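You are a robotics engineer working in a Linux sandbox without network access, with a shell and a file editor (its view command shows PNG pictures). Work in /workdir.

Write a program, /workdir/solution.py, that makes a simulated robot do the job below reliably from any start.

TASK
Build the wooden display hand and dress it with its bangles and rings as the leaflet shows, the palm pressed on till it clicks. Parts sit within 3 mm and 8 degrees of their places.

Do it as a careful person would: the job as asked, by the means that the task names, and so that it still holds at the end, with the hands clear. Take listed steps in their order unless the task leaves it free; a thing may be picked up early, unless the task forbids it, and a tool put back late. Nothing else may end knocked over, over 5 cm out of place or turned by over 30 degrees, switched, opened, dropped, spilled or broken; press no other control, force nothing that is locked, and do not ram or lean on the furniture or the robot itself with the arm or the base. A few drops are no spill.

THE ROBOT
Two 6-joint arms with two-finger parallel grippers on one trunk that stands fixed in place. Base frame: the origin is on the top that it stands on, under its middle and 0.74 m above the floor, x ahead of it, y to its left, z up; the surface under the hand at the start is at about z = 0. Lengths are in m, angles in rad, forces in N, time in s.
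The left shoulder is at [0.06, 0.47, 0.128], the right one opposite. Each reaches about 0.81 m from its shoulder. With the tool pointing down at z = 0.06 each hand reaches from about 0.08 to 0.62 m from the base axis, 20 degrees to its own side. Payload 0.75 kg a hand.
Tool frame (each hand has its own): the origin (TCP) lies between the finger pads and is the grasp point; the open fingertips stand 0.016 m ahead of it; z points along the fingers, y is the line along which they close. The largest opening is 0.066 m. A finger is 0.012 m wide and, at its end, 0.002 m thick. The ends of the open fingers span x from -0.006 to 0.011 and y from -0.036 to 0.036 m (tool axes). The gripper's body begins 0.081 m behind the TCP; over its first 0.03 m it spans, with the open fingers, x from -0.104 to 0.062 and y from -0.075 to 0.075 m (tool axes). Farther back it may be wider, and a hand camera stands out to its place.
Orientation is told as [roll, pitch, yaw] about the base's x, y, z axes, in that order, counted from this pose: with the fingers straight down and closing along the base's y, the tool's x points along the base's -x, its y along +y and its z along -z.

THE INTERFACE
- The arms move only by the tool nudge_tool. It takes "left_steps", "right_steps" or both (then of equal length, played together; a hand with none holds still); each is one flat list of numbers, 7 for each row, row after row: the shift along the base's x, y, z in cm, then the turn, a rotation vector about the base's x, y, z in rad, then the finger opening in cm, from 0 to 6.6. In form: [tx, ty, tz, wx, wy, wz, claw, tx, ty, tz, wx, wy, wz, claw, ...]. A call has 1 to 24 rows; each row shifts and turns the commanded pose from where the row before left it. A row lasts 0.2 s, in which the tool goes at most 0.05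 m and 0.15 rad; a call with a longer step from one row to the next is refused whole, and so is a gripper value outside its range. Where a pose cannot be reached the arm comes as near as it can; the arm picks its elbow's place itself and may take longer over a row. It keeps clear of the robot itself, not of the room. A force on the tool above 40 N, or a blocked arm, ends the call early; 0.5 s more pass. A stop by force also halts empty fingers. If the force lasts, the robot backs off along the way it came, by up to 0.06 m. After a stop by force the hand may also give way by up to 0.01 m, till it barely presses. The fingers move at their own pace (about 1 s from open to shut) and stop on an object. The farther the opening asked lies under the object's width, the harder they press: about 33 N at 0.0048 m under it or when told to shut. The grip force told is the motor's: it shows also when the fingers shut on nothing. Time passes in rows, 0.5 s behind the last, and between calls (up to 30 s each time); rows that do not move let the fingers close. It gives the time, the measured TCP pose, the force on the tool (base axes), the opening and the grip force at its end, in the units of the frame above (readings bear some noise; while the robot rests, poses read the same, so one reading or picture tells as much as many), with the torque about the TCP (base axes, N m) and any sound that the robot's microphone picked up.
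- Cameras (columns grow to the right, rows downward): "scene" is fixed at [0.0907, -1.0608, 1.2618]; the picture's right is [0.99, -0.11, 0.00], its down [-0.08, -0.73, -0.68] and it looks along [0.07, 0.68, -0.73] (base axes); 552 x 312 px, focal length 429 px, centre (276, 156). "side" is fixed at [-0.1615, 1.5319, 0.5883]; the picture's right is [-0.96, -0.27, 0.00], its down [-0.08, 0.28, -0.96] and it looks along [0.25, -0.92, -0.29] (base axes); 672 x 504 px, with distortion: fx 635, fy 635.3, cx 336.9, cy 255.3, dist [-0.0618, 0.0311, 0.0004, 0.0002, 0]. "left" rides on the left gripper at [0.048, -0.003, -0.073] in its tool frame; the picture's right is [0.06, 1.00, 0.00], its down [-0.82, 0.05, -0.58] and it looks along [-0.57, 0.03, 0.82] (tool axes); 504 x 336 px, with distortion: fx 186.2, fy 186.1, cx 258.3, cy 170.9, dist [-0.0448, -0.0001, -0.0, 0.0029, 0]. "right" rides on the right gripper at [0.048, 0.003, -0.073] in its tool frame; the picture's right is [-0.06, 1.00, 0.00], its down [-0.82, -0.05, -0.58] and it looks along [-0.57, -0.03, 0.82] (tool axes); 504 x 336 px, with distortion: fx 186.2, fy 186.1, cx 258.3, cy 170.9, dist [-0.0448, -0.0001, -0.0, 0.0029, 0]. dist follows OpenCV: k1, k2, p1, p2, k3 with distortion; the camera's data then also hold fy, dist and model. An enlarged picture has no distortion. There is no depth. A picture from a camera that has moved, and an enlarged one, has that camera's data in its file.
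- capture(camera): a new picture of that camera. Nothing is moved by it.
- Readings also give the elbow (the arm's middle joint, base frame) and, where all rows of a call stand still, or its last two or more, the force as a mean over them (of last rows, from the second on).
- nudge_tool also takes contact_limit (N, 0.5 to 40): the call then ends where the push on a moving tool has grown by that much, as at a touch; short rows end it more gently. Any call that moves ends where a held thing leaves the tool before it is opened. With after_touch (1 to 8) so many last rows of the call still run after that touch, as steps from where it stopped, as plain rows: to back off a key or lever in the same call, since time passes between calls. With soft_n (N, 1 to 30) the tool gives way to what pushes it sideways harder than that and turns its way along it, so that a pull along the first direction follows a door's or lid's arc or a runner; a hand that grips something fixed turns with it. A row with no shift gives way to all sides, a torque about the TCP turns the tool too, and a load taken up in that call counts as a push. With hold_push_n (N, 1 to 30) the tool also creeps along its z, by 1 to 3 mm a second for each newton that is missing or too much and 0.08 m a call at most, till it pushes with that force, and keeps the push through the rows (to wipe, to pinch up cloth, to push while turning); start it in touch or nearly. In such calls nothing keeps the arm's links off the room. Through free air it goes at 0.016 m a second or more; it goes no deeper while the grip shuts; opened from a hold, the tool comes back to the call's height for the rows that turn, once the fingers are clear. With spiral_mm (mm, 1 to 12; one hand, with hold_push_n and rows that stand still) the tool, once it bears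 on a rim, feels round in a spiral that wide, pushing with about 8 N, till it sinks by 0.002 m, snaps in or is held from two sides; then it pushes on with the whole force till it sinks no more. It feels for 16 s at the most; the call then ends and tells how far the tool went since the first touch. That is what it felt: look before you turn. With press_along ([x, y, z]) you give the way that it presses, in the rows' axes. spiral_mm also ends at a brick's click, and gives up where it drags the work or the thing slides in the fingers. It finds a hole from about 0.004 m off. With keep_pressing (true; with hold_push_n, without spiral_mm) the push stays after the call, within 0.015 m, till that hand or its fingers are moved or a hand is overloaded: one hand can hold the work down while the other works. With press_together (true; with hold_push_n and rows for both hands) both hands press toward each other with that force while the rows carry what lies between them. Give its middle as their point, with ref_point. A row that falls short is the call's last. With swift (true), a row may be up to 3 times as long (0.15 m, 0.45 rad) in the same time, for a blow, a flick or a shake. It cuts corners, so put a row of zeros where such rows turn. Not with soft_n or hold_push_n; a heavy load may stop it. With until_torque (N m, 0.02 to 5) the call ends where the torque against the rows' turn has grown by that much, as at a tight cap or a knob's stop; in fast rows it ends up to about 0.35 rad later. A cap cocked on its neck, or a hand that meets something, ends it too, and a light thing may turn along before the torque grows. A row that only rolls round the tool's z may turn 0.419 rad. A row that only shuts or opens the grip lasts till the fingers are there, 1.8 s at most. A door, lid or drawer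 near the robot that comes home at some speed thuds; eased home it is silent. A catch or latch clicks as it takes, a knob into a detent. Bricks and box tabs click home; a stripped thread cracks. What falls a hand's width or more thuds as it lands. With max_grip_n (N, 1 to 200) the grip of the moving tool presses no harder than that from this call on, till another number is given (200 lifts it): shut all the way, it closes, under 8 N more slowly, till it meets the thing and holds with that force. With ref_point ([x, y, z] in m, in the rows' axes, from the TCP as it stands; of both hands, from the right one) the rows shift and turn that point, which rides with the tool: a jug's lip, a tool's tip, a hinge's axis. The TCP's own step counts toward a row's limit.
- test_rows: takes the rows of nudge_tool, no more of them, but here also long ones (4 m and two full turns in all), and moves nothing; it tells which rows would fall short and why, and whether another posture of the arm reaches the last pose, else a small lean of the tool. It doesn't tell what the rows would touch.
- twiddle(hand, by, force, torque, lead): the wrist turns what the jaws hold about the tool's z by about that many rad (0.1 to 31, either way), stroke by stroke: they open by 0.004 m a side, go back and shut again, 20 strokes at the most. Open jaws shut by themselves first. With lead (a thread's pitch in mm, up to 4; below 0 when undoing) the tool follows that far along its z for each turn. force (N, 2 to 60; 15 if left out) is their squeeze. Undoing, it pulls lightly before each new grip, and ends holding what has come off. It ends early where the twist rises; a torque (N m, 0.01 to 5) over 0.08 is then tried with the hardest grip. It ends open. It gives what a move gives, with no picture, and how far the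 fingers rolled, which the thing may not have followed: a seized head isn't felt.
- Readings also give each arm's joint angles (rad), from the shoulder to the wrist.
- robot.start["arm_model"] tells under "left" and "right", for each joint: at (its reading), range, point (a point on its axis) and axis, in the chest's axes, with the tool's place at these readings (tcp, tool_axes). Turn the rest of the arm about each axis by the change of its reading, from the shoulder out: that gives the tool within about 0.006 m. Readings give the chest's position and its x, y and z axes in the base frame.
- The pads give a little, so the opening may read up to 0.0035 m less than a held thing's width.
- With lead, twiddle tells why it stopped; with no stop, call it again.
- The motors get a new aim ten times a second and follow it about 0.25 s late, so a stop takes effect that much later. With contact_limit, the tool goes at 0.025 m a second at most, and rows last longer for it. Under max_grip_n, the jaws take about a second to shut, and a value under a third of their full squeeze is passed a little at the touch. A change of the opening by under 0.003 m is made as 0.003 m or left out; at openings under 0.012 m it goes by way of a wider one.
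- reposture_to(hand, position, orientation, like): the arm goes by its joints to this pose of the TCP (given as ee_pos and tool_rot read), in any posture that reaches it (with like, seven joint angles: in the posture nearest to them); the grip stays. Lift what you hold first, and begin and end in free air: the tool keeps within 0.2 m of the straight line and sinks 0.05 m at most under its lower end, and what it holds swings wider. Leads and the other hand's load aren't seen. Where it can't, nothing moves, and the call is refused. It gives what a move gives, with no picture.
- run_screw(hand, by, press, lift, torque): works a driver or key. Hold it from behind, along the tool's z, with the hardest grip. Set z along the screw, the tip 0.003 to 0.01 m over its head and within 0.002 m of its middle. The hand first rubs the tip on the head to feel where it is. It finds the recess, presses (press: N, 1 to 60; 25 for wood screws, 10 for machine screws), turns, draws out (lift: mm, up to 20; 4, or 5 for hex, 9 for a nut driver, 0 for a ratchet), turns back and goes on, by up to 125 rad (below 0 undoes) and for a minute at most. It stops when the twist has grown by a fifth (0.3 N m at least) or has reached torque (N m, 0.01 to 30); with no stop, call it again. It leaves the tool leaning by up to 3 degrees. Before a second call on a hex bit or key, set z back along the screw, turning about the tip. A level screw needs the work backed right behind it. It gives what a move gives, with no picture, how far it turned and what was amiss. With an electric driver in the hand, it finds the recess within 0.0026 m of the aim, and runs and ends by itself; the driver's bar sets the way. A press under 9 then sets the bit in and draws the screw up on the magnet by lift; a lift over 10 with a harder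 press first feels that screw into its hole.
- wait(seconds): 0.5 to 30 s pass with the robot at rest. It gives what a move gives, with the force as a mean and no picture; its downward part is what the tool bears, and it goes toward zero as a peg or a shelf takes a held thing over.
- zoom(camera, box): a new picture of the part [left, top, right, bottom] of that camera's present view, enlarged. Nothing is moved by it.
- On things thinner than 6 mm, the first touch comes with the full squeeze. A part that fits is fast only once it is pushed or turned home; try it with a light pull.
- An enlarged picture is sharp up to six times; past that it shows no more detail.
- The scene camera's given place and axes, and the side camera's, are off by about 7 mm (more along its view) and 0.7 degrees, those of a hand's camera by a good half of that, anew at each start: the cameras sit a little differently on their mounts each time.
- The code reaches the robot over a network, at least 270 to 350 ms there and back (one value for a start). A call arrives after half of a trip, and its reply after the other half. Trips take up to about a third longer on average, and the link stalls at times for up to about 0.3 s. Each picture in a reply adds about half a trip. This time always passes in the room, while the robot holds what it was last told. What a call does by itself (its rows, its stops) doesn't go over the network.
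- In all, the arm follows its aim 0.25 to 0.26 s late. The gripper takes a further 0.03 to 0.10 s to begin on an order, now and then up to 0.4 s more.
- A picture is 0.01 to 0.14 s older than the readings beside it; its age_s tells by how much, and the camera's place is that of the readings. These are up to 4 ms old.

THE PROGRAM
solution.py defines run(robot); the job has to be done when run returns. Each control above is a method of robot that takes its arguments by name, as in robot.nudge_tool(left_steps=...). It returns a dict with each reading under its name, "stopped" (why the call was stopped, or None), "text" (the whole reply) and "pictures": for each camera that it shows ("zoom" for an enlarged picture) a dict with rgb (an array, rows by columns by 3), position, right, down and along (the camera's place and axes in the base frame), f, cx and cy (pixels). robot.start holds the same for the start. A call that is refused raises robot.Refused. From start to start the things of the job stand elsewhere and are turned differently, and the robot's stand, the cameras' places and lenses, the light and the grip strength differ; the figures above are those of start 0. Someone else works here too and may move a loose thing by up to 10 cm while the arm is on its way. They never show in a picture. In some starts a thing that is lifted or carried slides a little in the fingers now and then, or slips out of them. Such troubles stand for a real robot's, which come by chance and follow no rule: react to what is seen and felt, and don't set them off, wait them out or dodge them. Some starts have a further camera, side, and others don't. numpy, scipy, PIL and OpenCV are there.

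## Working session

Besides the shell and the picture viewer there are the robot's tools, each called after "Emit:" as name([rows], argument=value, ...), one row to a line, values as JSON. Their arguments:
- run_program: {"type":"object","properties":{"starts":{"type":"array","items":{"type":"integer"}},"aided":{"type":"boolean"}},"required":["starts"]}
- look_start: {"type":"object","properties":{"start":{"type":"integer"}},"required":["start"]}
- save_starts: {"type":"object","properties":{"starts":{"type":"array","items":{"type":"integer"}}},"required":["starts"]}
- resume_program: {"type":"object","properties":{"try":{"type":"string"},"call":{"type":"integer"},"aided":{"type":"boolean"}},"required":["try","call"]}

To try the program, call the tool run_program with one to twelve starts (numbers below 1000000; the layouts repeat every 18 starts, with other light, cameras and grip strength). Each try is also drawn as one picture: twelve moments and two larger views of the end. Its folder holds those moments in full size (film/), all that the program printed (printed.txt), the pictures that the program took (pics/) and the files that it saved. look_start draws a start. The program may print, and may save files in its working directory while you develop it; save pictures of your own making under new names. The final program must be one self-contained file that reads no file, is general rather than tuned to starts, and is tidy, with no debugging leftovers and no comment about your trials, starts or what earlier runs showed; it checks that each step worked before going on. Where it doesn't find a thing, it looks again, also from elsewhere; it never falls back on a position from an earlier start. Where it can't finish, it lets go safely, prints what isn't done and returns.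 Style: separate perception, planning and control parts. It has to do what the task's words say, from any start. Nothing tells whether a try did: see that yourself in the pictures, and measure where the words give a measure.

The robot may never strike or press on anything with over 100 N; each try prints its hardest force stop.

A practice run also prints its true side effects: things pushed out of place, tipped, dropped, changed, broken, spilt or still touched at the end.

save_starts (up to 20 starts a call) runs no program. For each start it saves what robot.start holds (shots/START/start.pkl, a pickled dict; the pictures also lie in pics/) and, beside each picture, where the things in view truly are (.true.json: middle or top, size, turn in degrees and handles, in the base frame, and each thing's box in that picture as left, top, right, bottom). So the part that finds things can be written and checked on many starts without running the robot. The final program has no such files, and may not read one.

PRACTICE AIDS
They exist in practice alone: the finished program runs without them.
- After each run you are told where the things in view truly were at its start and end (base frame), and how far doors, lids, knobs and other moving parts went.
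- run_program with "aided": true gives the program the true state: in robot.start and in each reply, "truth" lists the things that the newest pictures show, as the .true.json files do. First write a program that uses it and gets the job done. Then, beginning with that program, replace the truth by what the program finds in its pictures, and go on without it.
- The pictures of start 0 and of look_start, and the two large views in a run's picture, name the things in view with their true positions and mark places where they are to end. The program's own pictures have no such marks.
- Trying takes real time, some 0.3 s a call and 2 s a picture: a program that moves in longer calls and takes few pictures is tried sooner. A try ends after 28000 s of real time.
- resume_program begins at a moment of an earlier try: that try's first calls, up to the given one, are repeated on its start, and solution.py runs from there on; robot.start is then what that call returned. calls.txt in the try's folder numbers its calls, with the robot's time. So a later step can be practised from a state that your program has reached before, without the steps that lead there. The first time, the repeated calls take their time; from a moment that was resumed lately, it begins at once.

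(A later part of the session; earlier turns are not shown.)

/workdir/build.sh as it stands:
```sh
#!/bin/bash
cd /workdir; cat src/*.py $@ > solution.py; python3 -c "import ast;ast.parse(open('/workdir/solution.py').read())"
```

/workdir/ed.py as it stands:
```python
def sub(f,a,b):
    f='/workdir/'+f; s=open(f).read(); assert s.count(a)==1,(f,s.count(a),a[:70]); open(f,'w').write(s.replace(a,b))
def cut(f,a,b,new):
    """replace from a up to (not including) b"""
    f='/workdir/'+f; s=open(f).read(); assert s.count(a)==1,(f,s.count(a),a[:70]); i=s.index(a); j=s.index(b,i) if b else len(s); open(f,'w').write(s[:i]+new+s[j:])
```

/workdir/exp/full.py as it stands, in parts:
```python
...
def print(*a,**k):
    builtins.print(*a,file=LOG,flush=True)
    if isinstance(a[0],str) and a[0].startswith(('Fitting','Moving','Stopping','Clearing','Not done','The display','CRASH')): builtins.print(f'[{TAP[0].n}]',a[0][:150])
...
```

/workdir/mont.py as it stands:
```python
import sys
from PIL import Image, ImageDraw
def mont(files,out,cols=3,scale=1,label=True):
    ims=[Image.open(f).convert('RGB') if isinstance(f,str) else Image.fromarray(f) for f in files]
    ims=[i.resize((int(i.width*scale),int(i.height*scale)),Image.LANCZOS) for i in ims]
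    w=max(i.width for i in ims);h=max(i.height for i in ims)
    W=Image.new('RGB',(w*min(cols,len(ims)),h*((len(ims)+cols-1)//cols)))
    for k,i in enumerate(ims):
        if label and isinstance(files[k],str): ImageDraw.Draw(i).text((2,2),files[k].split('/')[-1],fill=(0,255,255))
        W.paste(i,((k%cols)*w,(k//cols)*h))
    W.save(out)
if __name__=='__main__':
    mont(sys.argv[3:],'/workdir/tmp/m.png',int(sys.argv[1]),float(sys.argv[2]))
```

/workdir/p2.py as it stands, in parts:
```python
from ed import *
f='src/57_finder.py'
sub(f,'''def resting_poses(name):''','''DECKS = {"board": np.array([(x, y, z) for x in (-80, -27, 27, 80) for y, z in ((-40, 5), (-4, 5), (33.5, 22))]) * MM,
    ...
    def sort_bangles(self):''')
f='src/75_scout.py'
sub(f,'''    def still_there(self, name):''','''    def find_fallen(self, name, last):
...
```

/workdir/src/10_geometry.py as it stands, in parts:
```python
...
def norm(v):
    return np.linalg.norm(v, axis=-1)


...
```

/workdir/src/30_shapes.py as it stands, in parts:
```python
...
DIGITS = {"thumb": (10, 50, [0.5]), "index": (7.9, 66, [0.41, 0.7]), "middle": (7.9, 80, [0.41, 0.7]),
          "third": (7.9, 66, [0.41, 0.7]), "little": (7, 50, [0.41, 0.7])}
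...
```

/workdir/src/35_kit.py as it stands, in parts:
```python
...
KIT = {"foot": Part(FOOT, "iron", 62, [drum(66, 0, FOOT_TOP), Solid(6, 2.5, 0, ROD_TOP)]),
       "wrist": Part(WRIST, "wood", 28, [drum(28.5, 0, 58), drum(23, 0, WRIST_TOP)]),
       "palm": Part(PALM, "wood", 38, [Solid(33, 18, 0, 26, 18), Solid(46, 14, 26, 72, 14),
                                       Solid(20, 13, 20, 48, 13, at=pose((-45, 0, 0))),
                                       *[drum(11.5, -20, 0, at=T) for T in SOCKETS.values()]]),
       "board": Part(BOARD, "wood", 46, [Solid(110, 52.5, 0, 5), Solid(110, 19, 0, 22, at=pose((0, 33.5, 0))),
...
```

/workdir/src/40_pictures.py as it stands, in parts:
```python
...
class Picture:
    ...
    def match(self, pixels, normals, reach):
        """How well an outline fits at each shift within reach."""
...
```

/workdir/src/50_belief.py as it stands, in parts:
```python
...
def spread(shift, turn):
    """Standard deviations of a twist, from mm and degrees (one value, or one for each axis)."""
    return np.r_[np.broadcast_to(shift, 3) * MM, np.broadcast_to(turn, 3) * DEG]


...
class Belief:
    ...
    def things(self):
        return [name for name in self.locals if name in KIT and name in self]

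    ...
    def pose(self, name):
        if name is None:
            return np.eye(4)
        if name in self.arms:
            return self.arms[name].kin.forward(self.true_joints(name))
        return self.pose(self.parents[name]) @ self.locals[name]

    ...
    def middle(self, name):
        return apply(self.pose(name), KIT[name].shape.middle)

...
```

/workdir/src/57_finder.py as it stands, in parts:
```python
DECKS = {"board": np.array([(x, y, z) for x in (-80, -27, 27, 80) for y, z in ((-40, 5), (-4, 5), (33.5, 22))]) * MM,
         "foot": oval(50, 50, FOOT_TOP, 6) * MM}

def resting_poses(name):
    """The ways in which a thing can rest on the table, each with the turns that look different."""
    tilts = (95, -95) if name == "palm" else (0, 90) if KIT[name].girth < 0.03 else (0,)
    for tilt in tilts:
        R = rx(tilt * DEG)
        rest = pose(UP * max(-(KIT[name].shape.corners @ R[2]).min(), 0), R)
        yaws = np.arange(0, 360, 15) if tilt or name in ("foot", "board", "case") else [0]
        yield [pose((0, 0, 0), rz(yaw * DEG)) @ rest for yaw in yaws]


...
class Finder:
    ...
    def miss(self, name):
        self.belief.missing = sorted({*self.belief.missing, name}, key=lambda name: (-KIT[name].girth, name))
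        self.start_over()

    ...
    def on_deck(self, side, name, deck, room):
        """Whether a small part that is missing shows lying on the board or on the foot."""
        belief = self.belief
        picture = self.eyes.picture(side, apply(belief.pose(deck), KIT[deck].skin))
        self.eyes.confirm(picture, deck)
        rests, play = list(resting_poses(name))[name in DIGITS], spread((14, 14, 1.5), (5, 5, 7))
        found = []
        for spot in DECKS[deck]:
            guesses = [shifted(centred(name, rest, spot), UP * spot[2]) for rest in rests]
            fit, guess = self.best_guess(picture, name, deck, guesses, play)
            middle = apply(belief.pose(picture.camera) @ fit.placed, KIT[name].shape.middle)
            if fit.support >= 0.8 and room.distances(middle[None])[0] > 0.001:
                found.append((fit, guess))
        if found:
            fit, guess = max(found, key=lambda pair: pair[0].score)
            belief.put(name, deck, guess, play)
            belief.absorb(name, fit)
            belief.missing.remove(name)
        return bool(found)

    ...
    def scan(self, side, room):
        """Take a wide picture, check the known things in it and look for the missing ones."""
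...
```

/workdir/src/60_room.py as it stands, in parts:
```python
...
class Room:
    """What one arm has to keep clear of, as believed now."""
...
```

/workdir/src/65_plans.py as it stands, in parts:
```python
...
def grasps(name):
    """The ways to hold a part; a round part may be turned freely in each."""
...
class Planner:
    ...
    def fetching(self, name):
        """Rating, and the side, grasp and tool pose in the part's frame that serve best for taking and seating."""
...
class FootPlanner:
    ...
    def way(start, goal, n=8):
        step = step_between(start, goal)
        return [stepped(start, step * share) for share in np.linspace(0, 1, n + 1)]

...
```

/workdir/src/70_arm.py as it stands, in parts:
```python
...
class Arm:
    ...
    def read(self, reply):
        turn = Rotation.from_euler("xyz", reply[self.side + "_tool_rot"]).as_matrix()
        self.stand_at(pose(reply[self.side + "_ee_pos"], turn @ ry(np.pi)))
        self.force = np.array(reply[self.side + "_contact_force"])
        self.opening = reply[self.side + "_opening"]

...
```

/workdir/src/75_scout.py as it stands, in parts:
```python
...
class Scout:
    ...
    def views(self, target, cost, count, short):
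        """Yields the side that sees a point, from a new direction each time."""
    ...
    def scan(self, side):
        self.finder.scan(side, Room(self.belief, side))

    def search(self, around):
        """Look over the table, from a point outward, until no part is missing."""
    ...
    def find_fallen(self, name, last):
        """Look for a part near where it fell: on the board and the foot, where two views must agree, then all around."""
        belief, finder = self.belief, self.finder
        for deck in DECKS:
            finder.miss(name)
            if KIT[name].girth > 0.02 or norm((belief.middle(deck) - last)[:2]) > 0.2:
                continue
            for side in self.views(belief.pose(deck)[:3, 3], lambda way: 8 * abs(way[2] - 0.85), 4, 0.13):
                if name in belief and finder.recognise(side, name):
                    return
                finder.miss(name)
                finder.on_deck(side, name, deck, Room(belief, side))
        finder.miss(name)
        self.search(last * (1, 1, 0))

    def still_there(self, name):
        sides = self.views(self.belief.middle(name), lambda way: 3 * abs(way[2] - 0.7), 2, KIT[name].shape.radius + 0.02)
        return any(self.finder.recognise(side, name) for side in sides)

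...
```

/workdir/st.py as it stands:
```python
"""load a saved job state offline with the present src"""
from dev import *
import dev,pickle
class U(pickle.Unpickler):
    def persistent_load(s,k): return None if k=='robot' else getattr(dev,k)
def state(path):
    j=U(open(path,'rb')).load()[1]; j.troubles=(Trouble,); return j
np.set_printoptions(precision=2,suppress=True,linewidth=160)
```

Emit:
run_program(starts=[12,14], aided=true)

```text
start 12: the program ran to its end; ended at 665 s after 320 calls; force stops 0; side effects: none; picture: runs/028_start12/film.png
truly, at the start (base frame, m): display foot middle [0.386, 0.025, 0.06], turned 146.0 degrees; wooden wrist middle [0.313, -0.143, 0.038], turned -3.0 degrees; resin bangle middle [0.279, -0.337, 0.008], turned -93.0 degrees; resin bangle middle [0.042, -0.278, 0.008], turned -100.0 degrees; resin bangle middle [0.463, -0.163, 0.008], turned -96.0 degrees; wooden thumb middle [0.205, 0.249, 0.032], turned 60.0 degrees; medium wooden finger middle [0.339, 0.372, 0.049], turned -73.0 degrees; long wooden finger middle [0.364, 0.29, 0.056], turned -73.0 degrees; medium wooden finger middle [0.388, 0.207, 0.049], turned -73.0 degrees; short wooden finger middle [0.351, 0.331, 0.041], turned -73.0 degrees; band ring middle [0.307, 0.273, 0.023], turned -73.0 degrees; band ring middle [0.327, 0.206, 0.023], turned -73.0 degrees; band ring middle [0.287, 0.34, 0.023], turned -73.0 degrees; wooden palm middle [0.14, -0.104, 0.015], turned -150.0 degrees; necklace case middle [0.66, -0.44, 0.053], turned -87.0 degrees; necklace case middle [0.66, -0.44, 0.018], turned -94.0 degrees
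truly, at the end (base frame, m): 
[90] gold ring None [ 641. -357.    8.] [(array([327., 272.,  16.]), 36), (array([327., 206.,  23.]), 0), (array([287., 340.,  23.]), 0)]
[90] gold ring FAILED in retake TypeError('cannot unpack non-iterable NoneType object')
[120] index board [287. 378.  14.] [(array([288., 373.,  14.]), 91), (array([388., 207.,  49.]), 0)]
[172] blue ring board [300. 385.   9.] [(array([328., 272.,  16.]), 37), (array([328., 206.,  23.]), 0), (array([303., 379.,  11.]), 180)]
[316] little None [525. 252.   9.] [(array([353., 331.,  41.]), 0)]
[316] little FAILED in retake TypeError('cannot unpack non-iterable NoneType object')
[320] Not done: wrist, red bangle, white bangle, green bangle, palm, thumb, index, middle, third, little, gold ring, silver ring, blue ring.

start 14: the program ran to its end; ended at 705 s after 360 calls; force stops 0; side effects: none; picture: runs/028_start14/film.png
truly, at the start (base frame, m): display foot middle [0.222, -0.059, 0.06], turned -165.0 degrees; wooden wrist middle [0.416, -0.147, 0.038], turned 5.0 degrees; resin bangle middle [0.453, -0.452, 0.008], turned -178.0 degrees; resin bangle middle [0.166, -0.224, 0.008], turned 146.0 degrees; resin bangle middle [0.527, -0.21, 0.008], turned 30.0 degrees; wooden thumb middle [0.283, -0.171, 0.032], turned -50.0 degrees; medium wooden finger middle [0.376, 0.252, 0.049], turned -85.0 degrees; long wooden finger middle [0.383, 0.166, 0.056], turned -85.0 degrees; medium wooden finger middle [0.39, 0.08, 0.049], turned -85.0 degrees; short wooden finger middle [0.379, 0.209, 0.041], turned -85.0 degrees; band ring middle [0.324, 0.161, 0.023], turned -85.0 degrees; band ring middle [0.33, 0.091, 0.023], turned -85.0 degrees; band ring middle [0.318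, 0.231, 0.023], turned -85.0 degrees; wooden palm middle [0.312, -0.347, 0.015], turned 101.0 degrees; peg board middle [0.349, 0.163, 0.012], turned -85.0 degrees; leaflet middle [0.635, 0.129, 0.133], turned -94.0 degrees
truly, at the end (base frame, m): display foot middle [0.222, -0.059, 0.06], turned -165.0 degrees; wooden wrist middle [0.416, -0.147, 0.038], turned 5.0 degrees; resin bangle middle [0.453, -0.452, 0.008], turned -178.0 degrees; resin bangle middle [0.166, -0.224, 0.008], turned 146.0 degrees; resin bangle middle [0.527, -0.21, 0.008], turned 30.0 degrees; wooden thumb middle [0.283, -0.171, 0.032], turned -50.0 degrees; medium wooden finger middle [0.454, 0.233, 0.008], turned 123.0 degrees; long wooden finger middle [0.383, 0.166, 0.056], turned -85.0 degrees; medium wooden finger middle [0.391, 0.08, 0.049], turned -85.0 degrees; short wooden finger middle [0.382, 0.216, 0.054], turned -85.0 degrees; band ring middle [0.358, -0.002, 0.005], turned 78.0 degrees; band ring middle [0.331, 0.091, 0.023], turned -85.0 degrees; band ring middle [0.345, 0.254, 0.017], turned -125.0 degrees; wooden palm middle [0.312, -0.347, 0.015], turned 101.0 degrees; peg board middle [0.35, 0.163, 0.012], turned -85.0 degrees
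[78] gold ring board [310. 202.   9.] [(array([312., 198.,  11.]), 180), (array([330.,  90.,  23.]), 0), (array([318., 230.,  23.]), 0)]
[250] index None [332. 596.   1.] [(array([373., 244.,  62.]), 0), (array([391.,  80.,  49.]), 0)]
[250] index FAILED in retake TypeError('cannot unpack non-iterable NoneType object')
[298] blue ring None [393. 245.  11.] [(array([358.,  -2.,   5.]), 180), (array([331.,  91.,  23.]), 0), (array([345., 254.,  17.]), 90)]
[298] blue ring FAILED in retake TypeError('cannot unpack non-iterable NoneType object')
[351] little None [446. 232.   8.] [(array([382., 216.,  54.]), 0)]
[355] little FAILED in retake Trouble('the little is not where it was')
[360] Not done: wrist, red bangle, white bangle, green bangle, palm, thumb, index, middle, third, little, gold ring, silver ring, blue ring.
```

```bash
cd /workdir; awk '/===== little/,0' runs/028_start12/log.txt | grep -E "little: |board: " | head -14 | cut -c1-130; a=runs/027_start12; b=runs/028_start12; n=($(awk '/===== little/,0' $b/log.txt | grep -E "little: NO" | head -2 | sed 's/.*\[\([0-9]*\)\] . little.*/\1/')); python3 mont.py 4 0.7 $a/v0307.png $a/v0308.png $b/v0${n[0]}.png $b/v0${n[1]}.png
```

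```text
    [198] l board: NO sup 0.77 sh 0.58 sur 1.1 d [-1.   1.3 -0.2] -> [330.9 284.8  -0.1] [ -0.3  -0.1 -73.7]
    [199] l little: ok sup 0.72 sh 0.88 sur 0.6 d [-2.   0.   0.1] -> [-43.   33.5  22. ] [-0.1 -0.2  0. ]
    [201] l little: ok sup 0.73 sh 0.89 sur 0.4 d [0.3 0.1 0. ] -> [-43.   33.5  22. ] [-0.1 -0.2 -0. ]
    [216] l board: ok sup 0.87 sh 0.65 sur 0.7 d [ 0.2 -0.3  0.5] -> [330.4 286.2  -0.1] [ -0.4  -0.1 -73.8]
    [218] l little: NO sup 0.52 sh 0.87 sur 4.4 d [ 5.  -5.7  3.4] -> [-43.   33.5  22. ] [-0.1 -0.2 -0. ]
    [220] l little: NO sup 0.46 sh 0.87 sur 3.5 d [-5.5 -5.3  4.8] -> [-43.   33.5  22. ] [-0.1 -0.2 -0. ]
    [222] l board: ok sup 0.91 sh 0.79 sur 0.6 d [0.8 0.5 0.3] -> [330.4 286.2  -0.1] [ -0.4  -0.1 -73.8]
    [224] l board: ok sup 0.83 sh 0.88 sur 0.6 d [ 0.3 -0.1  0.3] -> [330.4 285.9  -0.1] [ -0.4  -0.1 -73.8]
    [226] l board: ok sup 0.85 sh 0.89 sur 0.7 d [-0.3 -0.7  0.4] -> [330.5 285.9  -0.1] [ -0.4  -0.1 -73.8]
    [228] l board: ok sup 0.95 sh 0.93 sur 1.0 d [ 2.1 -0.6  0.9] -> [330.3 285.9  -0.1] [ -0.4  -0.1 -73.8]
    [230] l board: ok sup 0.89 sh 0.92 sur 0.9 d [ 0.4  0.8 -0.1] -> [330.6 285.9  -0.1] [ -0.4  -0.1 -73.7]
    [233] l board: ok sup 0.86 sh 0.53 sur 0.9 d [-0.2 -0.9 -1.1] -> [330.6 285.9  -0.1] [ -0.4  -0.1 -73.7]
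    [237] l board: NO sup 0.85 sh 0.60 sur 1.2 d [ 0.6  0.5 -0.7] -> [330.6 286.   -0.1] [ -0.4  -0.1 -73.7]
    [259] l board: ok sup 0.87 sh 0.93 sur 0.5 d [ 0.2 -0.2 -0.2] -> [330.8 286.6  -0.2] [ -0.4  -0.1 -73.6]
```

View /workdir/tmp/m.png

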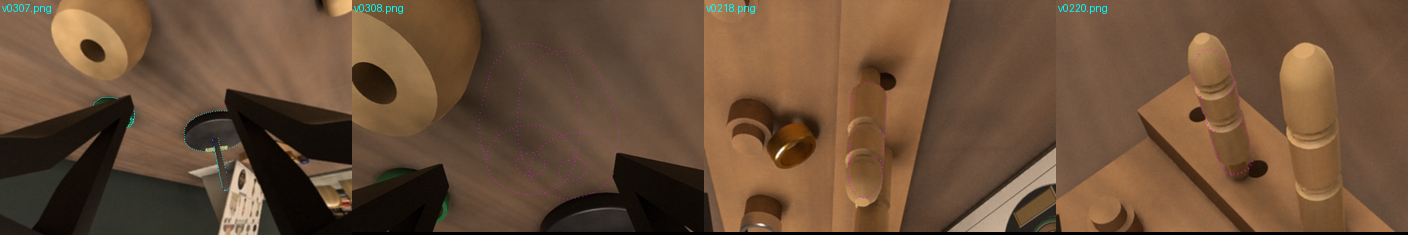

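```bash
cd /workdir && cat > p3.py <<'E'
from ed import *
f='src/57_finder.py'
sub(f,'''def resting_poses(name):
    """The ways in which a thing can rest on the table, each with the turns that look different."""
    tilts = (95, -95) if name == "palm" else (0, 90) if KIT[name].girth < 0.03 else (0,)
    for tilt in tilts:
''','''def resting_poses(name, leans=()):
    """The ways in which a thing can rest on the table, each with the turns that look different."""
    tilts = (95, -95) if name == "palm" else (0, 90) if KIT[name].girth < 0.03 else (0,)
    for tilt in (*tilts, *leans):
''')
sub(f,'''        rests, play = list(resting_poses(name))[name in DIGITS], spread((14, 14, 1.5), (5, 5, 7))
        found = []
''','''        rests = [rest for some in resting_poses(name, () if name in DIGITS else (35,)) for rest in some[::2]]
        play, found = spread((14, 14, 2.5), (6, 6, 12)), []
''')
f='src/75_scout.py'
sub(f,'''        self.finder.scan(side, Room(self.belief, side))
''','''        """Look for the missing things. A small one counts as found only if another view shows it too."""
        small = [name for name in self.belief.missing if KIT[name].girth < 0.02]
        self.finder.scan(side, Room(self.belief, side))
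        for name in small:
            if name in self.belief and not self.still_there(name):
                self.belief.missing.append(name)
''')
cut(f,'''        belief, finder = self.belief, self.finder
        for deck in DECKS:''','''    def still_there''','''        belief, finder = self.belief, self.finder
        finder.miss(name)
        for deck in DECKS:
            if KIT[name].girth < 0.02 and norm((belief.middle(deck) - last)[:2]) < 0.2:
                for side in self.views(belief.pose(deck)[:3, 3], lambda way: 8 * abs(way[2] - 0.85), 2, 0.13):
                    if finder.on_deck(side, name, deck, Room(belief, side)) and self.still_there(name):
                        return
                    finder.miss(name)
        self.search(last * (1, 1, 0))

''')
sub(f,'Look for a part near where it fell: on the board and the foot, where two views must agree, then all around.','Look for a part near where it fell: on the board and on the foot, then on the table.')
E
python3 p3.py && ./build.sh exp/rig.py exp/full.py
```

```text
(no output)
```

Emit:
run_program(starts=[130,134,125,126])

```text
start 130: the program ran to its end; ended at 1134 s after 695 calls; force stops 0; side effects: none; picture: runs/029_start130/film.png
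truly, at the start (base frame, m): display foot middle [0.284, 0.135, 0.06], turned 26.0 degrees; wooden wrist middle [0.054, -0.096, 0.038], turned -174.0 degrees; resin bangle middle [0.239, -0.295, 0.008], turned 58.0 degrees; resin bangle middle [0.375, -0.046, 0.008], turned 154.0 degrees; resin bangle middle [0.5, -0.198, 0.008], turned 145.0 degrees; wooden thumb middle [0.345, 0.472, 0.032], turned 150.0 degrees; medium wooden finger middle [0.278, 0.473, 0.049], turned -87.0 degrees; long wooden finger middle [0.283, 0.387, 0.056], turned -87.0 degrees; medium wooden finger middle [0.288, 0.301, 0.049], turned -87.0 degrees; short wooden finger middle [0.281, 0.43, 0.041], turned -87.0 degrees; band ring middle [0.224, 0.384, 0.023], turned -87.0 degrees; band ring middle [0.228, 0.314, 0.023], turned -87.0 degrees; band ring middle [0.22, 0.454, 0.023], turned -87.0 degrees; wooden palm middle [0.076, -0.208, 0.015], turned -11.0 degrees; necklace case middle [0.66, -0.34, 0.053], turned -87.0 degrees; peg board middle [0.249, 0.385, 0.012], turned -87.0 degrees
truly, at the end (base frame, m): display foot middle [0.265, 0.1, 0.06], turned 101.0 degrees; wooden wrist middle [0.265, 0.099, 0.058], turned -94.0 degrees; resin bangle middle [0.265, 0.099, 0.028], turned 154.0 degrees; resin bangle middle [0.266, 0.099, 0.043], turned 172.0 degrees; resin bangle middle [0.266, 0.1, 0.058], turned -135.0 degrees; wooden thumb middle [0.282, 0.029, 0.172], turned -141.0 degrees; medium wooden finger middle [0.273, 0.067, 0.211], turned -78.0 degrees; long wooden finger middle [0.267, 0.088, 0.221], turned -76.0 degrees; medium wooden finger middle [0.263, 0.111, 0.211], turned -83.0 degrees; short wooden finger middle [0.257, 0.134, 0.2], turned -77.0 degrees; band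 ring middle [0.273, 0.067, 0.189], turned -31.0 degrees; band ring middle [0.263, 0.111, 0.189], turned -62.0 degrees; band ring middle [0.263, 0.111, 0.198], turned 85.0 degrees; wooden palm middle [0.268, 0.086, 0.141], turned 103.0 degrees; peg board middle [0.248, 0.385, 0.012], turned -87.0 degrees; leaflet middle [0.632, 0.41, 0.133], turned -91.0 degrees
[695] The display hand is built and dressed.

start 134: the program ran to its end; ended at 1213 s after 796 calls; force stops 0; side effects: none; picture: runs/029_start134/film.png
truly, at the start (base frame, m): display foot middle [0.272, -0.022, 0.06], turned 114.0 degrees; wooden wrist middle [0.139, -0.184, 0.038], turned 77.0 degrees; resin bangle middle [0.231, -0.367, 0.008], turned -142.0 degrees; resin bangle middle [0.368, -0.48, 0.008], turned -122.0 degrees; resin bangle middle [0.49, -0.232, 0.008], turned -73.0 degrees; wooden thumb middle [0.407, 0.013, 0.032], turned -65.0 degrees; medium wooden finger middle [0.262, 0.271, 0.049], turned -110.0 degrees; long wooden finger middle [0.233, 0.19, 0.056], turned -110.0 degrees; medium wooden finger middle [0.205, 0.109, 0.049], turned -110.0 degrees; short wooden finger middle [0.248, 0.231, 0.041], turned -110.0 degrees; band ring middle [0.178, 0.21, 0.023], turned -110.0 degrees; band ring middle [0.154, 0.144, 0.023], turned -110.0 degrees; band ring middle [0.201, 0.276, 0.023], turned -110.0 degrees; wooden palm middle [0.341, -0.218, 0.015], turned -160.0 degrees; peg board middle [0.202, 0.202, 0.012], turned -110.0 degrees; leaflet middle [0.57, 0.189, 0.133], turned -88.0 degrees
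truly, at the end (base frame, m): display foot middle [0.273, -0.022, 0.06], turned 115.0 degrees; wooden wrist middle [0.272, -0.022, 0.058], turned 75.0 degrees; resin bangle middle [0.271, -0.021, 0.028], turned -40.0 degrees; resin bangle middle [0.271, -0.021, 0.043], turned 21.0 degrees; resin bangle middle [0.272, -0.023, 0.058], turned -17.0 degrees; wooden thumb middle [0.305, -0.088, 0.172], turned -86.0 degrees; medium wooden finger middle [0.288, -0.054, 0.211], turned -101.0 degrees; long wooden finger middle [0.278, -0.033, 0.221], turned -168.0 degrees; medium wooden finger middle [0.267, -0.012, 0.211], turned -60.0 degrees; short wooden finger middle [0.258, 0.008, 0.2], turned -73.0 degrees; band ring middle [0.288, -0.055, 0.189], turned -93.0 degrees; band ring middle [0.267, -0.012, 0.189], turned -49.0 degrees; band ring middle [0.267, -0.012, 0.198], turned -61.0 degrees; wooden palm middle [0.279, -0.035, 0.141], turned 116.0 degrees; peg board middle [0.203, 0.201, 0.012], turned -109.0 degrees; necklace case middle [0.61, -0.49, 0.053], turned -87.0 degrees
[185] Fitting the palm: the right arm was stopped in row 4 (right hand): the held thing left the tool; the commanded pose is now the measured one.
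[203] Fitting the palm: the right arm was stopped in row 4 (right hand): the held thing left the tool; the commanded pose is now the measured one.
[268] Fitting the thumb: the thumb is not where it was.
[633] Fitting the silver ring: the silver ring is not where it was.
[796] The display hand is built and dressed.

start 125: the program ran to its end; ended at 975 s after 614 calls; force stops 0; side effects: none; picture: runs/029_start125/film.png
truly, at the start (base frame, m): display foot middle [0.354, 0.035, 0.06], turned -96.0 degrees; wooden wrist middle [0.185, -0.027, 0.038], turned 49.0 degrees; resin bangle middle [0.214, -0.242, 0.008], turned -141.0 degrees; resin bangle middle [0.108, -0.124, 0.008], turned -1.0 degrees; resin bangle middle [0.396, -0.322, 0.008], turned 65.0 degrees; wooden thumb middle [0.173, 0.047, 0.032], turned 53.0 degrees; medium wooden finger middle [0.285, 0.327, 0.049], turned -105.0 degrees; long wooden finger middle [0.262, 0.244, 0.056], turned -105.0 degrees; medium wooden finger middle [0.239, 0.161, 0.049], turned -105.0 degrees; short wooden finger middle [0.274, 0.285, 0.041], turned -105.0 degrees; band ring middle [0.205, 0.259, 0.023], turned -105.0 degrees; band ring middle [0.187, 0.192, 0.023], turned -105.0 degrees; band ring middle [0.224, 0.327, 0.023], turned -105.0 degrees; wooden palm middle [0.373, -0.163, 0.015], turned 21.0 degrees; leaflet middle [0.528, 0.393, 0.133], turned -96.0 degrees; peg board middle [0.23, 0.253, 0.012], turned -105.0 degrees
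truly, at the end (base frame, m): display foot middle [0.355, 0.083, 0.06], turned -173.0 degrees; wooden wrist middle [0.355, 0.084, 0.058], turned 72.0 degrees; resin bangle middle [0.356, 0.085, 0.028], turned -59.0 degrees; resin bangle middle [0.355, 0.083, 0.043], turned 109.0 degrees; resin bangle middle [0.355, 0.085, 0.058], turned -159.0 degrees; wooden thumb middle [0.428, 0.097, 0.172], turned 129.0 degrees; medium wooden finger middle [0.389, 0.09, 0.211], turned -156.0 degrees; long wooden finger middle [0.367, 0.085, 0.221], turned -110.0 degrees; medium wooden finger middle [0.344, 0.081, 0.211], turned -7.0 degrees; short wooden finger middle [0.322, 0.077, 0.2], turned -140.0 degrees; band ring middle [0.39, 0.089, 0.189], turned 84.0 degrees; band ring middle [0.2, -0.08, 0.005], turned -165.0 degrees; band ring middle [0.223, 0.327, 0.023], turned -105.0 degrees; wooden palm middle [0.369, 0.086, 0.141], turned -170.0 degrees; leaflet middle [0.528, 0.393, 0.133], turned -96.0 degrees; peg board middle [0.229, 0.253, 0.012], turned -105.0 degrees
[509] Fitting the silver ring: there is no free view of the work.
[512] Fitting the silver ring: there is no free view of the work.
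[540] Fitting the silver ring: there is no free view of the work.
[543] Fitting the silver ring: there is no free view of the work.
[571] Fitting the silver ring: there is no free view of the work.
[574] Fitting the silver ring: there is no free view of the work.
[602] Fitting the silver ring: there is no free view of the work.
[605] Fitting the silver ring: there is no free view of the work.
[611] Stopping: the silver ring could not be fitted.
[614] Not done: silver ring, blue ring.

start 126: the program ran to its end; ended at 1042 s after 633 calls; force stops 0; side effects: none; picture: runs/029_start126/film.png
truly, at the start (base frame, m): display foot middle [0.314, 0.021, 0.06], turned 60.0 degrees; wooden wrist middle [0.111, 0.251, 0.038], turned -161.0 degrees; resin bangle middle [0.403, -0.148, 0.008], turned -28.0 degrees; resin bangle middle [0.165, -0.046, 0.008], turned 79.0 degrees; resin bangle middle [0.2, -0.257, 0.008], turned -170.0 degrees; wooden thumb middle [0.072, 0.034, 0.032], turned 154.0 degrees; medium wooden finger middle [0.255, 0.349, 0.049], turned -62.0 degrees; long wooden finger middle [0.295, 0.273, 0.056], turned -62.0 degrees; medium wooden finger middle [0.335, 0.197, 0.049], turned -62.0 degrees; short wooden finger middle [0.275, 0.311, 0.041], turned -62.0 degrees; band ring middle [0.243, 0.245, 0.023], turned -62.0 degrees; band ring middle [0.276, 0.184, 0.023], turned -62.0 degrees; band ring middle [0.21, 0.307, 0.023], turned -62.0 degrees; wooden palm middle [0.36, -0.349, 0.015], turned 178.0 degrees; necklace case middle [0.56, -0.44, 0.053], turned -87.0 degrees; necklace case middle [0.56, -0.44, 0.018], turned -94.0 degrees
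truly, at the end (base frame, m): display foot middle [0.308, 0.025, 0.06], turned 145.0 degrees; wooden wrist middle [0.309, 0.026, 0.058], turned -147.0 degrees; resin bangle middle [0.309, 0.026, 0.028], turned 56.0 degrees; resin bangle middle [0.309, 0.025, 0.043], turned 97.0 degrees; resin bangle middle [0.308, 0.025, 0.058], turned -56.0 degrees; wooden thumb middle [0.365, -0.021, 0.172], turned 16.0 degrees; medium wooden finger middle [0.335, 0.003, 0.211], turned -153.0 degrees; long wooden finger middle [0.317, 0.018, 0.221], turned -117.0 degrees; medium wooden finger middle [0.299, 0.032, 0.211], turned -107.0 degrees; short wooden finger middle [0.281, 0.046, 0.2], turned -50.0 degrees; band ring middle [0.336, 0.003, 0.189], turned -97.0 degrees; band ring middle [0.3, 0.032, 0.189], turned -9.0 degrees; band ring middle [0.3, 0.032, 0.198], turned 14.0 degrees; wooden palm middle [0.319, 0.016, 0.141], turned 141.0 degrees; leaflet middle [0.505, 0.338, 0.133], turned -90.0 degrees; peg board middle [0.265, 0.259, 0.012], turned -62.0 degrees
[633] The display hand is built and dressed.
```

```bash
cd /workdir
cat > lg.sh <<'E'
#!/bin/bash
awk -v a=$2 -v b=$3 'match($0,/\[[0-9]+\]/){n=substr($0,RSTART+1,RLENGTH-2)+0} n>=a&&n<=b' /workdir/runs/$1/log.txt | grep -E "${4:-.}" | cut -c1-135
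E
chmod +x lg.sh; ./lg.sh 029_start134 181 186; ./lg.sh 029_start134 199 203;  ./lg.sh 029_start134 215 224 | grep -v "foot\|wrist"; ./lg.sh 029_start134 266 272 thumb; ./lg.sh 029_start134 625 640 "ring|[0-9]s [lr] "; for d in runs/02[4569]*; do echo -n "${d:5:3}_${d##*start} "; awk '/===== palm/,/===== thumb/' $d/log.txt | grep -E "grasp.grip|take.shift" | sed 's/.* op //' | tr '\n' ' '; awk '/===== palm/,/===== thumb/' $d/log.txt | grep -B1 -m1 OFFSET | head -1 | sed 's/.*->//'; done
```

```text
  [181] 282s r take.grasp.settle rows 2 F [1.6 0.9 3.6] lead [-2  0 -3  6 -7  2] op 29.2
  [182] 284s r take.grasp.line rows 6 F [11.7  9.1 -0.6] lead [ -2 -31  -4   6  -1   1] op 29.2
  [183] 285s r take.grasp.grip rows 1 F [10.9  8.7  0.7] lead [ -2 -29  -7   6   0   2] op 22.1
  [184] 288s r take.shift.line rows 7 F [-0.3  0.4 -6.9] lead [ -1 -34 -24   2   8  -1] op 21.6
  [185] REPLY stopped in row 4 (right hand): the held thing left the tool; the commanded pose is now the measured one ['stopped in row 
  [185] 290s r take.shift.line rows 4 F [-2.8 -2.7 -2. ] lead [  0 -16 -13   4   3  -3] op 0.0
Fitting the palm: the right arm was stopped in row 4 (right hand): the held thing left the tool; the commanded pose is now the measured
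  [186] 291s r mount.recover.grip rows 1 F [-3.4 -3.5 -0.6] lead [  0 -16 -13   4   3  -3] op 0.0
  [199] 316s r take.grasp.settle rows 2 F [3.4 2.2 3.3] lead [ 2 -4 -6  7 -2 -6] op 29.0
  [200] 318s r take.grasp.line rows 6 F [11.8  8.8  0. ] lead [  0 -41  -2   7  -2  -9] op 29.0
  [201] 319s r take.grasp.grip rows 1 F [8.6 6.2 0.6] lead [  0 -37  -3   5  -2  -7] op 22.1
  [202] 322s r take.shift.line rows 7 F [-0.9 -1.1 -7. ] lead [  0 -48 -18   2   6  -3] op 21.6
  [203] REPLY stopped in row 4 (right hand): the held thing left the tool; the commanded pose is now the measured one ['stopped in row 
  [203] 324s r take.shift.line rows 4 F [-7.9 -5.3 -1.6] lead [  1 -24 -12   2  -1  -4] op 0.0
Fitting the palm: the right arm was stopped in row 4 (right hand): the held thing left the tool; the commanded pose is now the measured
    [215] r palm: ok sup 0.95 sh 0.94 sur 2.7 d [-0.1 -1.  -5.1] -> [ 392.3 -248.6   18.3] [  22.  -121.1 -110.4]
    [216] r palm: ok sup 0.97 sh 0.94 sur 2.0 d [-0.7  0.5  0.6] -> [ 392.2 -248.1   18.4] [  22.  -121.  -110.8]
  [217] 358s r take.grasp.line rows 4 F [14.2 12.1 -0.4] lead [ -3 -48 -14   3   1  -9] op 29.0
    [218] r palm: ok sup 0.93 sh 0.91 sur 0.8 d [-0.4  0.4 -0. ] -> [ 392.4 -248.2   18.5] [  22.  -121.  -110.9]
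  [219] 360s r take.grasp.settle rows 2 F [3.6 3.7 3.3] lead [ -2  -8 -15   2   7  -5] op 29.0
  [220] 362s r take.grasp.line rows 6 F [13.6 12.5 -0.1] lead [ -3 -45 -15   2   8  -5] op 29.0
  [221] 363s r take.grasp.grip rows 1 F [1.9 1.7 0.2] lead [ -2 -45 -13   0   0  -6] op 22.3
  [222] 366s r take.shift.line rows 7 F [-1.7 -1.4 -7. ] lead [ -1 -52 -28   1  12 -10] op 21.6
  [223] 367s r take.shift.line rows 4 F [-2.6 -1.7 -7.9] lead [ -1 -52 -26   2   7 -12] op 21.6
    [224] MOVED palm
    [224] r palm: ok sup 0.86 sh 0.85 sur 1.2 d [ 0.6 -6.8 -0.6] -> [-70.  -30.7  39.2] [-78.3  80.5 -99.1]
    [266] r thumb: ok sup 0.75 sh 1.00 sur 2.6 d [ 1.4 -3.4 -4. ] -> [417.    7.2  15. ] [ 0.5 -0.1  0.2]
    [268] r thumb: NO sup 0.52 sh 1.00 sur 1.3 d [-0.2  0.4 -0.7] -> [417.    7.2  15. ] [ 0.5 -0.1  0.2]
Fitting the thumb: the thumb is not where it was.
    [625] GUESS silver ring x3 sup 0.98 sh 0.67 sur 2.6 score 142 at [276.4 -16.2 194. ] [ -0.9   0.3 115.8] 0.1s
  [626] 973s r reach.go.travel rows 6 F [-2.  14.2  4.2] lead [ -6 -39 -20   0  -3 -34] op 66.0
    [627] GUESS silver ring x3 sup 0.99 sh 0.55 sur 3.4 score 108 at [275.7 -16.1 193.7] [  1.4   1.2 113.5] 0.1s
  [628] 976s r reach.go.travel rows 4 F [ 0.1  3.8 -1.9] lead [ -8 -36 -25   0   1 -29] op 66.0
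    [629] GUESS silver ring x3 sup 0.99 sh 0.61 sur 3.2 score 113 at [275.4 -16.2 193.8] [  1.5   1.7 111.9] 0.1s
===== silver ring
  [630] 981s r park.go.travel rows 16 F [7.  1.3 5.1] lead [ -6  -4 -26  10  22 -11] op 66.0
  [631] 985s l reach.go.travel rows 16 F [  4.7 -11.8   3.8] lead [  7 -45 -11 -16   5   7] op 45.1
Fitting the silver ring: the silver ring is not where it was.
  [634] 990s r reach.go.travel rows 13 F [2.9 7.5 4.6] lead [-17  -4 -34  35  24 -46] op 66.0
    [635] GUESS silver ring x3 sup 1.00 sh 0.55 sur 3.4 score 120 at [275.9 -16.2 193.3] [ -1.6  -0.5 111.2] 0.1s
  [636] 993s l reach.go.travel rows 6 F [ 2.8 -9.7  3. ] lead [ 15 -38 -16 -27  16  25] op 45.1
    [638] l silver ring: ok sup 0.80 sh 0.32 sur 0.5 d [ 0.9 -0.5  0.4] -> [ 0.5 -1.7  9. ] [-2.6  1.  -0. ]
  [639] 996s l take.grasp.line rows 4 F [-3.7  7.9 -1.5] lead [ 15  -8 -26 -34  18  28] op 33.6
    [640] l silver ring: ok sup 0.85 sh 0.36 sur 0.6 d [0.1 0.5 0. ] -> [ 0.5 -1.7  9. ] [-2.5  1.  -0. ]
024_1 22.4/30 21.7/30 21.7/30  [-67.4 -30.9  42.2] [-77.9  81.1 -98.5]
024_117 22.8/33 21.6/33 21.6/33  [-69.5 -29.5  41.3] [ -81.8   80.1 -100.1]
024_121 22.7/33 21.6/33 21.6/33  [-74.5 -29.9  27.2] [ -70.3   75.3 -103.6]
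024_123 22.8/33 21.6/33 21.6/33  [76.5 29.  43.1] [-68.2 -70.1  30.3]
025_108 22.7/33 21.6/33 21.6/33  [77.  29.8 40.5] [-68.  -69.3  31.4]
025_110 22.7/33 21.7/33 21.7/33  [-68.  -29.4  43.2] [-83.3  81.  -99.4]
025_111 22.8/33 21.5/33 21.5/33  [76.7 30.1 41.2] [-68.1 -70.4  31. ]
025_113 22.8/33 21.5/33 21.5/33  [-69.1 -29.9  43.6] [-82.2  80.7 -99. ]
025_114 23.0/28 21.6/28 0.0/20 22.7/28 21.6/28 21.6/28  [86.3 28.  37.2] [-62.1 -62.1  33.8]
025_115 22.0/33 21.7/33 21.7/33  [-67.2 -30.4  44.3] [-79.9  81.1 -98.6]
025_118 22.8/33 21.7/33 21.7/33  [76.3 30.1 43.8] [-67.5 -68.5  32.3]
025_119 22.8/32 21.6/32 21.6/32  [83.4 29.8 31.4] [-62.8 -61.1  36.1]
026_120 22.9/29 21.8/29 21.8/30  [76.1 28.3 47.5] [-68.5 -72.1  28.1]
026_122 22.4/32 21.8/32 21.8/32  [77.8 30.  40. ] [-68.2 -69.9  31.2]
026_124 21.8/33 21.5/33 21.5/33  [81.1 29.5 24.2] [-62.9 -58.7  37.6]
026_125 0.0/26 28.2/0 0.0/26 28.9/0 22.8/32 21.8/33 21.8/33  [81.1 29.6 32.3] [-64.6 -63.2  34.9]
026_127 22.1/29 21.6/29 21.6/29  [-68.5 -31.2  37.3] [ -77.5   77.9 -100.4]
026_130 22.3/33 21.6/33 21.6/33  [-69.8 -30.4  36.8] [ -78.9   77.9 -101.1]
026_134 22.1/34 21.6/33 21.6/33  [-68.9 -32.2  37.2] [-74.8  82.1 -96.4]
026_136 22.7/33 21.8/34 21.8/34  [75.4 29.4 42.7] [-67.3 -70.   30.6]
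029_125 22.8 21.8 21.8  [79.  30.3 32.3] [-64.3 -60.4  37.1]
029_126 22.6 21.8 21.8  [78.1 30.5 37.9] [-65.8 -67.3  33.2]
029_130 22.8 21.6 21.6  [-66.4 -29.6  46.7] [-85.7  81.  -98.8]
029_134 22.1 21.6 0.0 22.1 21.6 0.0 22.3 21.6 21.6  [-69.8 -31.   39.9] [-78.6  80.2 -98.7]
```

```bash
cd /workdir; a=runs/029_start134; n=$(awk '/===== palm/,/===== thumb/' $a/log.txt | grep -m1 " l palm: ok" | sed 's/.*\[\([0-9]*\)\] l.*/\1/'); python3 mont.py 3 0.9 $(ls $a/v01[78]*.png | head -n -1 | tail -1) $a/v0224.png $a/v0$n.png runs/025_start114/v0239.png runs/025_start114/v0235.png runs/026_start120/v0213.png; ls $a/v01[78]*; python3 - <<'E'
from st import *
import glob,re
for d in sorted(glob.glob('runs/02[569]*')):
    L=open(d+'/log.txt').read(); n=re.search(r'===== palm\nSTATE (\d+)',L)[1]
    j=state(f'{d}/state{n}.pkl'); r,(side,g,h)=j.work.planner.fetching('palm')
    k=[np.allclose(x.pose,g.pose) for x in grasps('palm')].index(True)
    print(d[5:8],d[-3:],side[0],[(f,l,t,r) for f in(1,-1) for l in(13,19,25) for t in(0,10,20) for r in '+-'][k],end=' | ')
E
```

```text
runs/029_start134/v0170.png
runs/029_start134/v0173.png
runs/029_start134/v0176.png
runs/029_start134/v0177.png
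runs/029_start134/v0179.png
025 108 r (1, 13, 10, '-') | 025 110 r (1, 13, 10, '+') | 025 111 r (1, 13, 10, '-') | 025 113 r (1, 13, 10, '+') | 025 114 r (1, 13, 0, '-') | 025 115 r (1, 13, 10, '+') | 025 118 r (1, 13, 10, '-') | 025 119 r (1, 13, 0, '-') | 026 120 r (1, 13, 10, '-') | 026 122 r (1, 13, 10, '-') | 026 124 r (1, 19, 0, '-') | 026 125 r (1, 13, 10, '-') | 026 127 r (1, 19, 10, '+') | 026 130 r (1, 19, 10, '+') | 026 134 r (1, 13, 10, '+') | 026 136 r (1, 13, 10, '-') | 029 125 r (1, 13, 0, '-') | 029 126 r (1, 13, 10, '-') | 029 130 r (1, 13, 10, '+') | 029 134 r (1, 13, 10, '+') | 
```

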